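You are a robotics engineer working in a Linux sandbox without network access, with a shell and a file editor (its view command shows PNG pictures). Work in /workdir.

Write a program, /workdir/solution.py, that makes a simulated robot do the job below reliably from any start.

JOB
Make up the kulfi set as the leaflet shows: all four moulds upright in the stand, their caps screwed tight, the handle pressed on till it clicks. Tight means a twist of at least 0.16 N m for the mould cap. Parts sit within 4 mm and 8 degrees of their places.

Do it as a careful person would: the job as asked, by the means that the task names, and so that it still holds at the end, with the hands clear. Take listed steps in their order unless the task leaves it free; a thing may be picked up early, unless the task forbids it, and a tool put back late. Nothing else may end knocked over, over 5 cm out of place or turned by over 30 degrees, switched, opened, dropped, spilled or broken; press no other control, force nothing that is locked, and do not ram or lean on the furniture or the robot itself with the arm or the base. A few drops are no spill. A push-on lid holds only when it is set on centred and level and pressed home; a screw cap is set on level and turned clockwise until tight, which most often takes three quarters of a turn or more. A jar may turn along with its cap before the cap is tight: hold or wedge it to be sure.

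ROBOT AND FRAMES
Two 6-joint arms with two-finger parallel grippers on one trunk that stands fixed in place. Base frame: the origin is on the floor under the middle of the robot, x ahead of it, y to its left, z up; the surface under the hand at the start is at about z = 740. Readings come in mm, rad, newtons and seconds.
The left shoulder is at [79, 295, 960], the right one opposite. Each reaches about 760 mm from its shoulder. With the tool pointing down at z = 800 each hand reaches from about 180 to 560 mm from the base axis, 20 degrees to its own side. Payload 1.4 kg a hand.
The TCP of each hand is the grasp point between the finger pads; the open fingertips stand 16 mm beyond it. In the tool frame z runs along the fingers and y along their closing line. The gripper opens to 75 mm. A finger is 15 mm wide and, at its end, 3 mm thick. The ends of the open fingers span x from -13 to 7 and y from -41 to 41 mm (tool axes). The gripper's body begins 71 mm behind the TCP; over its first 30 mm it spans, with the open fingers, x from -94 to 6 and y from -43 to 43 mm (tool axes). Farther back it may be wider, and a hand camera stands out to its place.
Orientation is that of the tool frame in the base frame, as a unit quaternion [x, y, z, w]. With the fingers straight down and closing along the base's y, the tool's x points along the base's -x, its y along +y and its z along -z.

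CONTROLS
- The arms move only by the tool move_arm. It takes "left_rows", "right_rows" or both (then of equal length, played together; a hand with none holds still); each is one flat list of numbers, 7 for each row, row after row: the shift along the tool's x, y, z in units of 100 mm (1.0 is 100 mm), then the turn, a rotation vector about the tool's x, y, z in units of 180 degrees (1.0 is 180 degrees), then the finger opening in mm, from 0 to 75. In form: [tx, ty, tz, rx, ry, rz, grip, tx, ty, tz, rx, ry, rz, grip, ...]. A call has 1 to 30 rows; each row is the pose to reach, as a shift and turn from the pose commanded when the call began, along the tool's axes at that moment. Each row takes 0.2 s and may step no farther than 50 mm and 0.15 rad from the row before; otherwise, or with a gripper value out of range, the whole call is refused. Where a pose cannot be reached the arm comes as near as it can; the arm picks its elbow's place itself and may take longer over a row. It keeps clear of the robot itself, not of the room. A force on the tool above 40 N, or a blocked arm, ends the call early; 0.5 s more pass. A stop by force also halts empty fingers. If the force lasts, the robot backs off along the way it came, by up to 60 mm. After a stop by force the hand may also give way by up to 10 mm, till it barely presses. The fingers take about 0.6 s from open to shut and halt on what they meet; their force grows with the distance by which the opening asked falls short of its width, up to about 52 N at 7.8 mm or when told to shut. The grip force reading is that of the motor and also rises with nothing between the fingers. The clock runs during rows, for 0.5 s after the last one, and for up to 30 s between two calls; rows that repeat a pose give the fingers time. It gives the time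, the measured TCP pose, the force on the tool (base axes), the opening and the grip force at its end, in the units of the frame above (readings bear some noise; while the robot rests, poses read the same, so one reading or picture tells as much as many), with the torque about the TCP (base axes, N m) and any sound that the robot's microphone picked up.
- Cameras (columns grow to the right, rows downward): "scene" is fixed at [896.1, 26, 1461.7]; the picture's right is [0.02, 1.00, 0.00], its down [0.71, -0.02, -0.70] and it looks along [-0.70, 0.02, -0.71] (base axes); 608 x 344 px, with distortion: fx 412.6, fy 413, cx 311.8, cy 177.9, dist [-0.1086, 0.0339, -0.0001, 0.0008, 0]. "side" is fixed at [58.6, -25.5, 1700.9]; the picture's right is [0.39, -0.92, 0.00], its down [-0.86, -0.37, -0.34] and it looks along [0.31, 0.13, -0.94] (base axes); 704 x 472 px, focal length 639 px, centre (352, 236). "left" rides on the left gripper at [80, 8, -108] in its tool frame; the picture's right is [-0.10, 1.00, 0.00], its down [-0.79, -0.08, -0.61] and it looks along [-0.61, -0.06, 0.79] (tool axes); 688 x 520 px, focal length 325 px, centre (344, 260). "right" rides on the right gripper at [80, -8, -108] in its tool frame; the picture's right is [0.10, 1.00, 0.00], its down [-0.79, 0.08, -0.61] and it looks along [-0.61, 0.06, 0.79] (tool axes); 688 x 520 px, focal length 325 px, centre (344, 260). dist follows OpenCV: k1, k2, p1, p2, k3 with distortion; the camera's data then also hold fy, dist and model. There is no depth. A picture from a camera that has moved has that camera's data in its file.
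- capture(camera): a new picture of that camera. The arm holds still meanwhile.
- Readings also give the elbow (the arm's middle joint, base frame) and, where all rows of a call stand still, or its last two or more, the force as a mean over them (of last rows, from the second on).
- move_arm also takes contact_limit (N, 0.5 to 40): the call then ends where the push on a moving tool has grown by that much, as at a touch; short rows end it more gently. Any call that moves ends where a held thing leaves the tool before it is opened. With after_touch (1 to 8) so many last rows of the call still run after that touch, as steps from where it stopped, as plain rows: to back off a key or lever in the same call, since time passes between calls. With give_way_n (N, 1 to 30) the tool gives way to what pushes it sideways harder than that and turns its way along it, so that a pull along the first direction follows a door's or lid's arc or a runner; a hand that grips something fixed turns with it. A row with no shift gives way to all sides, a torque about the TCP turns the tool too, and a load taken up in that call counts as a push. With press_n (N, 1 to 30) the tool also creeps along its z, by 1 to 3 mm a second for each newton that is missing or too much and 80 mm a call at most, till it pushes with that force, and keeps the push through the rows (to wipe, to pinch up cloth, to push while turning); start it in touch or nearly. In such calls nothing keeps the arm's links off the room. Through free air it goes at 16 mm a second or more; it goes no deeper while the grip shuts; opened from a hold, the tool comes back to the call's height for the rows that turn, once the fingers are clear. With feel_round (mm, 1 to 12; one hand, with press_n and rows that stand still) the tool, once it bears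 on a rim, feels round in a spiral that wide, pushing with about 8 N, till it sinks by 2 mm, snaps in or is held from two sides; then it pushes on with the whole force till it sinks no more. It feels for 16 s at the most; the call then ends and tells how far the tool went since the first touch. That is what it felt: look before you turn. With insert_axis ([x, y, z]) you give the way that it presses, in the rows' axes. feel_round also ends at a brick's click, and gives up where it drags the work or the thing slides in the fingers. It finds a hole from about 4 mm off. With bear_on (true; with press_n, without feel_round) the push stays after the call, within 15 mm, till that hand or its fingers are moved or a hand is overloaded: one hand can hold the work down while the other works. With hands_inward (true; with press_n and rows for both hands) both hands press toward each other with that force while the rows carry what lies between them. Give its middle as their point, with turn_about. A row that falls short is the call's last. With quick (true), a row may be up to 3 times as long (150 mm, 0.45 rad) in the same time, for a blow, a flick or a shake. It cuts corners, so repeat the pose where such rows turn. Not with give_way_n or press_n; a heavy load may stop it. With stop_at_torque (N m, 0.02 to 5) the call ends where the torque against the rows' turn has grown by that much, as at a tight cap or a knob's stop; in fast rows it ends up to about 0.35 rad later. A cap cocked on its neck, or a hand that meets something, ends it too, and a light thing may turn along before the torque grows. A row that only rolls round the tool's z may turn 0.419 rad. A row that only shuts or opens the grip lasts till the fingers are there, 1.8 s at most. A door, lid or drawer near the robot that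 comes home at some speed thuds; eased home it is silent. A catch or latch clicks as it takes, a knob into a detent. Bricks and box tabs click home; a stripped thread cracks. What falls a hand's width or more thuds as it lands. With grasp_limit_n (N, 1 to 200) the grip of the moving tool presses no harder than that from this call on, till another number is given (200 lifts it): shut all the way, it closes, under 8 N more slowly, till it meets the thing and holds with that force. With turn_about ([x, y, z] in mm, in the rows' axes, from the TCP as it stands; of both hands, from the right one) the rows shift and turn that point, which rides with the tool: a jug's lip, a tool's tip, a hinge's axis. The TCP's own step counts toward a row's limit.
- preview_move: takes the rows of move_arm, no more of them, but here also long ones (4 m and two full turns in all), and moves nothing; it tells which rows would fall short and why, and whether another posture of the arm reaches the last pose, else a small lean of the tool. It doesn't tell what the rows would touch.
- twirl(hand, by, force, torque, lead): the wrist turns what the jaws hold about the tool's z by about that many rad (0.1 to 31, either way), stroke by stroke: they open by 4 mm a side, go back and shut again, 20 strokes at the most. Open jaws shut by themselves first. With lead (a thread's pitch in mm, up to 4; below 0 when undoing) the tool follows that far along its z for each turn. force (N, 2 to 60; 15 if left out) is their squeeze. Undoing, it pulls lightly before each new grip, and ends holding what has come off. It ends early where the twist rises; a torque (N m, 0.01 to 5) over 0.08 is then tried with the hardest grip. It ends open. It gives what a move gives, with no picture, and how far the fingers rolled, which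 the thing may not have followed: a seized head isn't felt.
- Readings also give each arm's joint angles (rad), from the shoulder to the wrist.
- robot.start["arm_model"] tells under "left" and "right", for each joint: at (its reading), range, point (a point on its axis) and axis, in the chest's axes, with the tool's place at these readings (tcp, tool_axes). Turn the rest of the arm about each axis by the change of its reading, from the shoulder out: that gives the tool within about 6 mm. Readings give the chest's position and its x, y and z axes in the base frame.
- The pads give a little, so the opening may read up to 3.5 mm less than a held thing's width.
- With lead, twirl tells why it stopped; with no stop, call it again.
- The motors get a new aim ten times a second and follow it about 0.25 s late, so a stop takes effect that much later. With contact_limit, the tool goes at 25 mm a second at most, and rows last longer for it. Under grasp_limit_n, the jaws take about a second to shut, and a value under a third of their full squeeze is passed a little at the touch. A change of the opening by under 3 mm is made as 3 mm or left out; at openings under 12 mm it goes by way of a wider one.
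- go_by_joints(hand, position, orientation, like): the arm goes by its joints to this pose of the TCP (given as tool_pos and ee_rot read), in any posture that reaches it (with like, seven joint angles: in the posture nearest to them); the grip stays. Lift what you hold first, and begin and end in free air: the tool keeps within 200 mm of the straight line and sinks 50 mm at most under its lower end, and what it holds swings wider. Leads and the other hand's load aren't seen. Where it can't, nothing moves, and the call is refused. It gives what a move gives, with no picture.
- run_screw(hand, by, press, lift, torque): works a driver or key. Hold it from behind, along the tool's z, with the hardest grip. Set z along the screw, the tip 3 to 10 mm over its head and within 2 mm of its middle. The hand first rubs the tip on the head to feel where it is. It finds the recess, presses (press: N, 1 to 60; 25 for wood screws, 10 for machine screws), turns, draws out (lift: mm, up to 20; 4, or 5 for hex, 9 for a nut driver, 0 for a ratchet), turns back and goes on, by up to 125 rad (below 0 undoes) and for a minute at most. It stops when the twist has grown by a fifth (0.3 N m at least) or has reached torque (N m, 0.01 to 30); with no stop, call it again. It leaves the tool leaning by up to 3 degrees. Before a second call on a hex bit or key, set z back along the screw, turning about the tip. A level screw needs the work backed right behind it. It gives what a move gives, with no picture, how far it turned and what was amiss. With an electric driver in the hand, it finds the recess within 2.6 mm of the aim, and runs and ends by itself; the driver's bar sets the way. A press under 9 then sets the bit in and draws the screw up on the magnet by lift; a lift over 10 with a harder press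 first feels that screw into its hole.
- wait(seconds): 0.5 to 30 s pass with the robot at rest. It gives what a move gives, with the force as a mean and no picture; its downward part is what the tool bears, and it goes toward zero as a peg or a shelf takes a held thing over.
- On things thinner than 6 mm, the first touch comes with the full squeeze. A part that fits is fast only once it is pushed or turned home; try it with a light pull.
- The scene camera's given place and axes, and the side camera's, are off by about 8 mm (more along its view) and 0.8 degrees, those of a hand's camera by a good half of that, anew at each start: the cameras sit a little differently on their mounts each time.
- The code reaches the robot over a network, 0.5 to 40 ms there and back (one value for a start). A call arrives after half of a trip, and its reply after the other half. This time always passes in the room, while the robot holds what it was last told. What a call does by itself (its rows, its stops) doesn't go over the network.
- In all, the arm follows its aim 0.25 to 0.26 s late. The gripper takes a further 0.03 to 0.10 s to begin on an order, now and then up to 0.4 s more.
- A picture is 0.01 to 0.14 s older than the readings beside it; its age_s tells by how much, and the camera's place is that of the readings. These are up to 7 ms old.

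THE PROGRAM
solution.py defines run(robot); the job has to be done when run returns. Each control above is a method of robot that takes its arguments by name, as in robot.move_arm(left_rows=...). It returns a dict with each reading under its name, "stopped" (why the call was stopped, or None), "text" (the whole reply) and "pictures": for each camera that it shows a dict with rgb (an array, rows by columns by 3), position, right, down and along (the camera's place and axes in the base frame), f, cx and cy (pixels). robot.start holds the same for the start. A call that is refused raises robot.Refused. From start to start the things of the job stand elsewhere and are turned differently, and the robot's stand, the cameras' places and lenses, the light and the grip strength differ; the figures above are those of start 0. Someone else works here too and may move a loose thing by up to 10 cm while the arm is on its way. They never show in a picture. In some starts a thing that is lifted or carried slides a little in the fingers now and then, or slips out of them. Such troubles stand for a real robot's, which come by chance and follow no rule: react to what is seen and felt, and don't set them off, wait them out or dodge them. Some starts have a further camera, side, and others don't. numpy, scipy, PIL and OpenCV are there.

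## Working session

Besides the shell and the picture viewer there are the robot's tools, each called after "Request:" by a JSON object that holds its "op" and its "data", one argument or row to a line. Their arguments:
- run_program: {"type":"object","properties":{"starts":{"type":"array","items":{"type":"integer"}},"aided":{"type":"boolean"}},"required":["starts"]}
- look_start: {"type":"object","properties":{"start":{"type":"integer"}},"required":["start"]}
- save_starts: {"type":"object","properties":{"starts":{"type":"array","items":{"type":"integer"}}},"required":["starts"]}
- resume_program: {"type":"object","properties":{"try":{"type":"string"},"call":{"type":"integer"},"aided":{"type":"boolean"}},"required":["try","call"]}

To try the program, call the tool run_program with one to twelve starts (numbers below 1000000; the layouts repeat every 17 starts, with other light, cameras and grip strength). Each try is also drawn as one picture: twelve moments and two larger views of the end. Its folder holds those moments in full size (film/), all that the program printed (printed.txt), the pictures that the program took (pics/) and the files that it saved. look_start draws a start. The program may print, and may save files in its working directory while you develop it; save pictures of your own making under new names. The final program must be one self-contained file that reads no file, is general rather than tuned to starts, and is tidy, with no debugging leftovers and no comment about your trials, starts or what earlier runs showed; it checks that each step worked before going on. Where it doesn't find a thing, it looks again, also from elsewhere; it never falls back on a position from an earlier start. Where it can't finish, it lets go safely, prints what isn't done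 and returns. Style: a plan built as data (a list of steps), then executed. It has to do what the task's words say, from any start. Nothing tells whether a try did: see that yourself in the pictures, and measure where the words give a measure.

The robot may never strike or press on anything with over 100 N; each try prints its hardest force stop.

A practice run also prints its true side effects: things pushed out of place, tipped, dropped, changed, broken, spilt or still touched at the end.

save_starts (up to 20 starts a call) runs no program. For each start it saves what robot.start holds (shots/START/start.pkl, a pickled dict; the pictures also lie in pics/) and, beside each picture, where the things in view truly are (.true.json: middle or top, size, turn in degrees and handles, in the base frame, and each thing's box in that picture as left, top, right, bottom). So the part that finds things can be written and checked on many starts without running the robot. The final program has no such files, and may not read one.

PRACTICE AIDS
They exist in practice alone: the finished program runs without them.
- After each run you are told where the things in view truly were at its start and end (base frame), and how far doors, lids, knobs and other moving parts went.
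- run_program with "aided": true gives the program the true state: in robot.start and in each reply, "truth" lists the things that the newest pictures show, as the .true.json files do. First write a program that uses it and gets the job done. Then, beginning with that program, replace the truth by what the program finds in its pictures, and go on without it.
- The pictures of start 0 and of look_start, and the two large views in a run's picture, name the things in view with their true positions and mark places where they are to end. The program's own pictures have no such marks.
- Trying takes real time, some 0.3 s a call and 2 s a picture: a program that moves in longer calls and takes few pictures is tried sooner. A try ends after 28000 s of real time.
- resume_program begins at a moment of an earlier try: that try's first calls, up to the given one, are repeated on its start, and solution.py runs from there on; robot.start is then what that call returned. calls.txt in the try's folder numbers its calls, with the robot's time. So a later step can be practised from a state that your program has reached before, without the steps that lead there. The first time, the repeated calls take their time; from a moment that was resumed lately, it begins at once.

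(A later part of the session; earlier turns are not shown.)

View /tmp/m1.png

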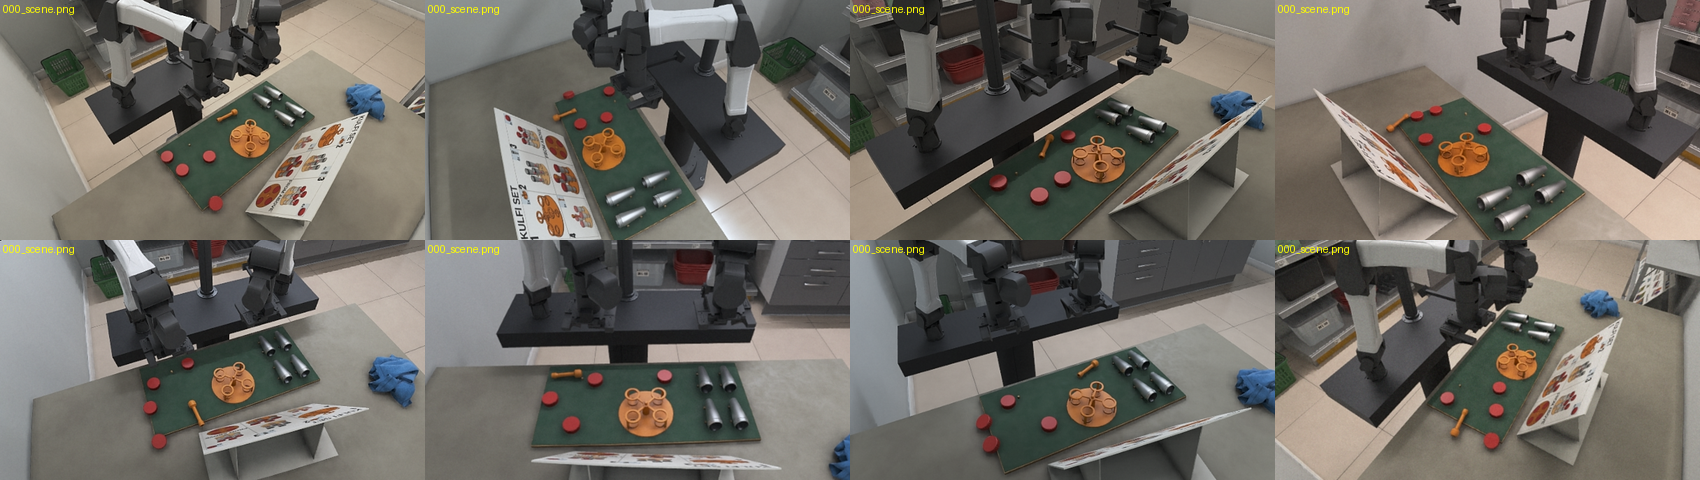

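```bash
cd /workdir && ls -t dev | head -30; ls -t runs | head -5; for r in 014_start0 015_start0; do echo == $r; ls runs/$r; cut -c1-210 runs/$r/printed.txt | tail -60; done
```

```text
dry.py
replay.py
d1.py
d_common.py
env.py
p2.py
cmd.py
stiff2.py
chain.py
stiff.py
p1.py
cal0.py
precal.py
dbg.py
cal2.py
cal1.pkl
cal1.py
geo.json
e4.py
ba2.py
geo.py
mounts.pkl
ba.py
t1.py
lib.py
vis.py
fing.py
e3.py
e2.py
mk.sh
016_start1
016_start0
015_start0
014_start0
013_start0
== 014_start0
calls.txt
film
film.png
log.pkl
pics
printed.txt
solution.py
#1 press 859 F17.61 Mz -0.02 dq6 1   cap [375.0, 16.0, 849.0] t2 mould -40.0 t2 rel 171.0
#4 20 4 859 F16.81 Mz 0.05 dq6 -12   cap [375.0, 17.0, 849.0] t1 mould -58.0 t1 rel 171.0
       [-5.65, -6.24, 16.81] [374.7  20.4] [([413.0, 53.0, 779.0], -91.0, 0)]
#7 20 4 859 F18.18 Mz 0.07 dq6 -8   cap [375.0, 17.0, 848.0] t1 mould -78.0 t1 rel 170.0
       [-2.67, -1.99, 18.18] [375.5  20. ] [([413.0, 53.0, 779.0], -91.0, 0)]
#10 20 7 859 F17.72 Mz 0.07 dq6 -16   cap [376.0, 18.0, 849.0] t2 mould -96.0 t2 rel 169.0
       [-5.57, -5.63, 17.72] [378.4  20. ] [([413.0, 53.0, 779.0], -91.0, 0)]
#13 20 7 859 F19.57 Mz 0.16 dq6 -22   cap [376.0, 17.0, 849.0] t2 mould -116.0 t2 rel 168.0
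       [0.88, 0.67, 19.57] [379.8  18.5] [([414.0, 54.0, 779.0], -91.0, 0)]
#16 20 10 858 F19.22 Mz 0.17 dq6 -40   cap [378.0, 18.0, 849.0] t3 mould -133.0 t3 rel 166.0
       [-3.88, -3.5, 19.22] [382.5  17.6] [([414.0, 54.0, 779.0], -91.0, 0)]
#19 20 10 859 F20.18 Mz 0.2 dq6 -44   cap [378.0, 17.0, 849.0] t2 mould -153.0 t2 rel 165.0
       [-1.2, -1.7, 20.18] [382.   16.8] [([415.0, 55.0, 779.0], -92.0, 0)]
#22 20 13 859 F19.5 Mz 0.18 dq6 -57   cap [378.0, 18.0, 849.0] t2 mould -173.0 t2 rel 165.0
       [-2.79, -2.65, 19.5] [382.5  16.1] [([415.0, 55.0, 779.0], -92.0, 0)]
#25 20 13 859 F18.71 Mz 0.2 dq6 -53   cap [378.0, 20.0, 848.0] t0 mould 167.0 t0 rel 165.0
       [-3.46, -4.04, 18.71] [381.7  17. ] [([416.0, 56.0, 779.0], -92.0, 0)]
#27 relax 863 F-0.09 Mz 0.03 dq6 1   cap [377.0, 19.0, 849.0] t1 mould 166.0 t1 rel 166.0
#33 regrip 866 F-0.35 Mz 0.02 dq6 4   cap [376.0, 19.0, 851.0] t0 mould 166.0 t0 rel 166.0
#35 press 856 F25.55 Mz 0.01 dq6 -9   cap [376.0, 19.0, 848.0] t0 mould 166.0 t0 rel 166.0
#38 30 0 855 F25.66 Mz 0.08 dq6 -25   cap [375.0, 19.0, 848.0] t1 mould 148.0 t1 rel 165.0
       [-1.49, -1.7, 25.66] [371.9  18.5] [([416.0, 56.0, 779.0], -92.0, 0)]
#41 30 0 855 F25.42 Mz 0.11 dq6 -17   cap [375.0, 19.0, 848.0] t1 mould 128.0 t1 rel 165.0
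       [-2.15, -2.07, 25.42] [371.7  19.8] [([416.0, 56.0, 779.0], -92.0, 0)]
#44 30 5 856 F26.47 Mz 0.09 dq6 -16   cap [377.0, 21.0, 848.0] t2 mould 107.0 t2 rel 166.0
       [-3.86, -3.88, 26.47] [377.8  22.6] [([416.0, 56.0, 779.0], -92.0, 0)]
#47 30 5 856 F26.85 Mz 0.14 dq6 -17   cap [378.0, 21.0, 848.0] t2 mould 87.0 t2 rel 166.0
       [-2.7, -3.37, 26.85] [378.9  20.9] [([416.0, 56.0, 779.0], -92.0, 0)]
#50 30 10 856 F28.31 Mz 0.18 dq6 -44   cap [380.0, 21.0, 848.0] t3 mould 74.0 t3 rel 159.0
       [-2.37, -2.87, 28.31] [383.1  20.5] [([416.0, 56.0, 779.0], -92.0, 0)]
#53 30 10 856 F27.92 Mz 0.23 dq6 -48   cap [381.0, 20.0, 848.0] t3 mould 54.0 t3 rel 159.0
       [-3.52, -3.4, 27.92] [383.2  19.4] [([417.0, 57.0, 779.0], -92.0, 0)]
#56 30 14 856 F27.52 Mz 0.2 dq6 -60   cap [381.0, 20.0, 848.0] t3 mould 33.0 t3 rel 159.0
       [-3.99, -3.72, 27.52] [384.1  19.1] [([418.0, 57.0, 779.0], -92.0, 0)]
#59 30 14 856 F26.44 Mz 0.24 dq6 -62   cap [381.0, 22.0, 848.0] t2 mould 13.0 t2 rel 159.0
       [-4.77, -4.79, 26.44] [383.1  20.2] [([418.0, 58.0, 779.0], -92.0, 0)]
#61 relax 862 F-0.88 Mz -0.01 dq6 -1   cap [381.0, 20.0, 849.0] t2 mould 12.0 t2 rel 159.0
#67 regrip 865 F0.18 Mz -0.05 dq6 2   cap [376.0, 22.0, 850.0] t2 mould 13.0 t2 rel 159.0
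== 015_start0
calls.txt
film
film.png
log.pkl
pics
printed.txt
solution.py
#17 at peg left t 19.3 [414.   55.9 810.1] z [14.7  0.1] lag [-0.4 -0.4 -3.1] F [1.9, -2.0, -1.3] M [-0.05, -0.03, -0.01] g 30.2 0.0
     [[([415.0, 55.0, 779.0], -90.0, 0)]] [1.74, -1.36, -0.36]
#19 shut left t 20.7 [414.1  56.8 810.5] z [14.6  0.2] lag [-0.3  0.5 -2.8] F [0.3, -0.8, -0.4] M [-0.02, -0.01, 0.02] g 16.7 52.1
     [[([415.0, 56.0, 779.0], -90.0, 0)]] [0.31, -0.24, -0.16]
#21 lifted left t 23.5 [411.9  57.1 849.1] z [13.9  0.5] lag [-3.2  1.8 -8.2] F [-0.3, -0.6, -2.6] M [-0.02, -0.01, 0.01] g 16.7 52.0
     [[([412.0, 58.0, 817.0], -90.0, 1)]] [-0.23, -0.4, -2.71]
#24 set left t 28.2 [359.3  10.3 813.4] z [14.7 -0.1] lag [-0.8  0.3  1.4] F [1.0, 0.9, -0.1] M [-0.03, 0.07, -0.08] g 16.7 52.1
     [[([361.0, 12.0, 781.0], -90.0, 0)]] [0.95, 0.2, 0.73]
#27 off left t 30.7 [359.3  11.3 907.7] z [14.3  0.2] lag [-0.8  1.2 -4.4] F [-1.8, 2.0, -3.5] M [-0.02, -0.06, 0.02] g 29.7 0.1
     [[([360.0, 12.0, 779.0], -90.0, 0)]] None
#32 before right t 39.4 [ 265.8 -147.1  795.3] z [  0.  -24.4] lag [ 0.4 -0.3  0.6] F [1.0, -0.3, 0.4] M [0.01, 0.03, 0.0] g 50.0 0.0
     [[([267.0, -197.0, 764.0], -19.0, 87)], [([360.0, 12.0, 779.0], -90.0, 0)]] None
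#41 shut right t 47.6 [ 287.3 -148.2  780.3] z [  4.8 -22.6] lag [21.6 14.7 23.2] F [-0.4, 0.2, 22.2] M [2.23, -0.13, 0.16] g 0.0 40.1 stops so far: 1, the hardest at 44 N
     [[([307.0, -227.0, 763.0], 144.0, 87)], [([361.0, 12.0, 779.0], -90.0, 0)]] [-0.92, -1.08, 22.41]
#43 up right t 49.0 [ 265.1 -164.4  908.8] z [ -0.1 -24.9] lag [ -1.4  -5.4 -10.2] F [-2.7, -4.7, -2.2] M [0.01, -0.11, 0.04] g 0.0 40.4 stops so far: 1, the hardest at 44 N
     [[([307.0, -227.0, 764.0], 144.0, 87)], [([361.0, 12.0, 779.0], -90.0, 0)]] None
#50 over right t 57.3 [357.5   9.8 901.4] z [36. 36.] lag [ 0.5 -3.  -8.5] F [1.9, 1.8, -0.1] M [0.02, 0.0, -0.01] g 0.0 40.7 stops so far: 1, the hardest at 44 N
     [[([307.0, -227.0, 764.0], 144.0, 87)], [([361.0, 12.0, 779.0], -90.0, 0)]] None
[[360.2  12.9 814.6]
 [360.1  12.6 863.3]]
```

```bash
cd /workdir && tail -60 runs/014_start0/solution.py; ls dev/*.py | xargs grep -l "dq6"; cat runs/013_start0/printed.txt | cut -c1-160 | head -70
```

```text
def go(a,T,grip=None):
    if grip is not None: a.grip=grip
    q,room=a.solve(T); assert room>0,(T,q); a.follow([q],rest=1)
def up(T,d): return shift(0,0,d)@T
def setup(robot):
    robot=Tap(robot); A={h:Arm(robot,h) for h in SIDES}
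    for h,a in A.items(): a.error=np.array(CAL[h][0]); a.mount=np.array(CAL[h][1])
    return robot,A['left'],A['right']
def mould_in(robot,L,c,ring,lean=20,yaw=-35):
    Mo=pose(ry(83*DEG),(c[0]+.7,c[1],768))@shift(0,0,-48.3)
    G=P(*apply(Mo,(0,0,82)),pitch=-lean)@shift(0,0,-6); rel=inv(G)@Mo
    go(L,up(G,120),62); L.line(G@shift(0,0,-30)); L.settle(G@shift(0,0,-30),1.5); L.line(G,mm=15); L.settle(G); show(L,'at grasp')
    L.set_grip(0,grasp_limit_n=30); show(L,'shut'); L.line(up(G,130)); L.look(); print(tr(robot,'kulfi mould',L.tool()[:3,3]),apply(L.tool()@rel,(0,0,48.3)))
    T=pose(rz(yaw*DEG),(*ring,755))@inv(rel)
    go(L,up(T,110)); L.line(up(T,50)); L.settle(up(T,50)); show(L,'over'); L.look(); print(tr(robot,'kulfi mould',L.tool()[:3,3]),apply(L.tool()@rel,(0,0,48.3)))
    L.line(up(T,14),mm=10); L.settle(up(T,14),tries=2); show(L,'half'); L.look()
    L.line(up(T,0),mm=5); show(L,'down'); L.look(); print(tr(robot,'kulfi mould',L.tool()[:3,3]))
    L.set_grip(58); L.line(T@shift(0,0,-50),up(T@shift(0,0,-50),100)); L.look(); print(tr(robot,'kulfi mould',np.r_[ring,800]),tr(robot,'kulfi stand'))
def run(robot):
    robot,L,R=setup(robot)
    go(R,P(264,-250,973))
    ring=(415-38.2,55-38.2)
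    mould_in(robot,L,(298,245),ring)
    go(L,P(300,330,960),75)
    R.look(); c=tr(robot,'mould cap',(289,-102,760))[0][0]
    G=P(c[0],c[1],770,yaw=30); go(R,up(G,120),68); R.line(up(G,30)); R.settle(up(G,30)); R.look(); print(tr(robot,'mould cap',G[:3,3])); R.line(G,mm=10); R.settle(G); show(R,'at cap')
    R.set_grip(0,grasp_limit_n=25); show(R,'shut'); R.line(up(G,130)); R.look(); print(tr(robot,'mould cap',R.tool()[:3,3]),R.tool()[:3,3])
    T=P(*ring,851.5+18+8,yaw=100); go(R,up(T,20)); R.line(T); R.settle(T); show(R,'over'); R.look(); print(tr(robot,'mould cap',R.tool()[:3,3]))
    robot.capture(camera='side'); robot.capture(camera='scene')
    pickle.dump(robot.log,open('log.pkl','wb'))
KP=np.array([80,80,80,10,10,10.])
def jac(side,q):
    T=forward(side,q)[0]; J=[]
    for d in np.eye(6)*1e-5:
        U=forward(side,q+d)[0]; J.append(np.r_[(U[:3,3]-T[:3,3])/1000,rotvec(U[:3,:3]@T[:3,:3].T)]/1e-5)
    return np.array(J).T
def loaded(a,T,W):
    q=a.solve(T)[0]; return forward(a.side,q+jac(a.side,q).T@np.array(W,float)/KP)[0]
def wrench(a):
    q=a.joints(); return np.linalg.solve(jac(a.side,q).T,KP*(inverse(a.side,a.command)[0]-q))
def run(robot):
    robot,L,R=setup(robot)
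    for a in (L,R): a.command=np.array(CMD[a.name][0]); a.grip=CMD[a.name][1]
    def st(tag,look=True):
        r=R.reply; w=wrench(R); T=R.tool()
        s=f"#{len(robot.log)} {tag} {T[2,3]:.0f} F{r.get('right_mean force')[2]} Mz {r['right_wrist_torque'][2]} dq6 {1000*(R.joints()-inverse(R.side,R.command)[0])[5]:.0f} {r['stopped'] or ''} {r.get('sound','')}"
        if look: R.look(); c=tr(robot,'mould cap',R.tool()[:3,3])[0]; m=tr(robot,'kulfi mould',R.tool()[:3,3])[0]; s+=f' cap {c[0]} t{c[2]} mould {m[1]} t{m[2]} rel {(c[1]-m[1])%360}'
        print(s)
    off=np.array([3.3,-1.9,0])
    def at(yaw,z): return P(377,17,z,yaw=yaw)@shift(-off)
    def push(ys,z,F,S=0,rest=2,**k):
        W=(S*.707,S*.707,-F,0,0,0); rows=[loaded(R,at(y,z),W) for y in ys]
        return R.send(R.rows_to(rows,15,.14)+rows[-1:]*rest,**k)
    z=864
    for F,SS in ((20,(4,4,7,7,10,10,13,13)),(30,(0,0,5,5,10,10,14,14))):
        push([100],z,F); st('press')
        for y,S in zip(range(100,-60,-20),SS):
            push([y],z,F,S); push(np.linspace(y,y-20,5)[1:],z,F,S); st(f'{F} {S}'); print('      ',R.reply['right_mean force'],R.tool()[:2,3],tr(robot,'kulfi stand'))
        push([-60],z,0); st('relax'); R.set_grip(58); R.line(*[at(y,z+2) for y in np.linspace(-60,100,22)],rest=1); R.settle(at(100,z),1.5,2); R.set_grip(0); st('regrip')
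    pickle.dump(robot.log,open('log.pkl','wb'))
#1 press 860 F17.29 Mz 0.01 dq6 -6   cap [377.0, 16.0, 849.0] t1 mould -160.0 t1 rel 249.0
#3 turn 860 F16.43 Mz 0.04 dq6 -14   cap [376.0, 16.0, 849.0] t1 mould -161.0 t1 rel 231.0
#5 turn 859 F17.01 Mz 0.06 dq6 -6   cap [375.0, 16.0, 849.0] t0 mould -163.0 t0 rel 213.0
#7 turn 859 F17.34 Mz 0.04 dq6 -10   cap [375.0, 15.0, 849.0] t0 mould -164.0 t0 rel 194.0
#9 turn 859 F18.53 Mz 0.03 dq6 -7   cap [374.0, 15.0, 848.0] t0 mould -165.0 t0 rel 175.0
#11 turn 860 F19.42 Mz 0.1 dq6 -12   cap [374.0, 15.0, 848.0] t1 mould 179.0 t1 rel 171.0
#13 turn 859 F19.03 Mz 0.09 dq6 -8   cap [374.0, 16.0, 848.0] t1 mould 160.0 t1 rel 171.0
#15 turn 859 F19.32 Mz 0.12 dq6 -6   cap [374.0, 16.0, 848.0] t1 mould 140.0 t1 rel 170.0
#17 turn 860 F18.95 Mz 0.08 dq6 -10   cap [374.0, 15.0, 848.0] t1 mould 120.0 t0 rel 170.0
#19 relax 865 F0.51 Mz 0.06 dq6 -3   cap [375.0, 15.0, 849.0] t0 mould 119.0 t0 rel 170.0
#24 regrip 864 F0.25 Mz 0.01 dq6 6   cap [376.0, 16.0, 850.0] t0 mould 119.0 t0 rel 171.0
#26 press 858 F17.87 Mz -0.02 dq6 -1   cap [375.0, 16.0, 848.0] t0 mould 119.0 t0 rel 171.0
#28 turn 858 F17.04 Mz 0.06 dq6 -14   cap [374.0, 16.0, 848.0] t0 mould 101.0 t0 rel 170.0
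#30 turn 858 F18.11 Mz 0.07 dq6 -18   cap [374.0, 16.0, 848.0] t1 mould 81.0 t1 rel 171.0
#32 turn 858 F18.08 Mz 0.1 dq6 -15   cap [373.0, 16.0, 848.0] t1 mould 61.0 t1 rel 170.0
#34 turn 858 F17.55 Mz 0.12 dq6 -17   cap [373.0, 16.0, 848.0] t1 mould 41.0 t1 rel 171.0
#36 turn 858 F18.96 Mz 0.06 dq6 -12   cap [373.0, 16.0, 848.0] t1 mould 21.0 t1 rel 170.0
#38 turn 859 F18.37 Mz 0.11 dq6 -10   cap [373.0, 17.0, 848.0] t1 mould 1.0 t1 rel 170.0
#40 turn 859 F18.5 Mz 0.12 dq6 -5   cap [373.0, 17.0, 848.0] t1 mould -19.0 t1 rel 170.0
#42 turn 859 F18.61 Mz 0.07 dq6 -12   cap [374.0, 16.0, 848.0] t1 mould -39.0 t1 rel 170.0
#44 relax 864 F0.32 Mz 0.05 dq6 -5   cap [374.0, 16.0, 849.0] t1 mould -40.0 t1 rel 170.0
#49 regrip 864 F-0.04 Mz 0.01 dq6 4   cap [376.0, 17.0, 849.0] t2 mould -40.0 t2 rel 171.0
```

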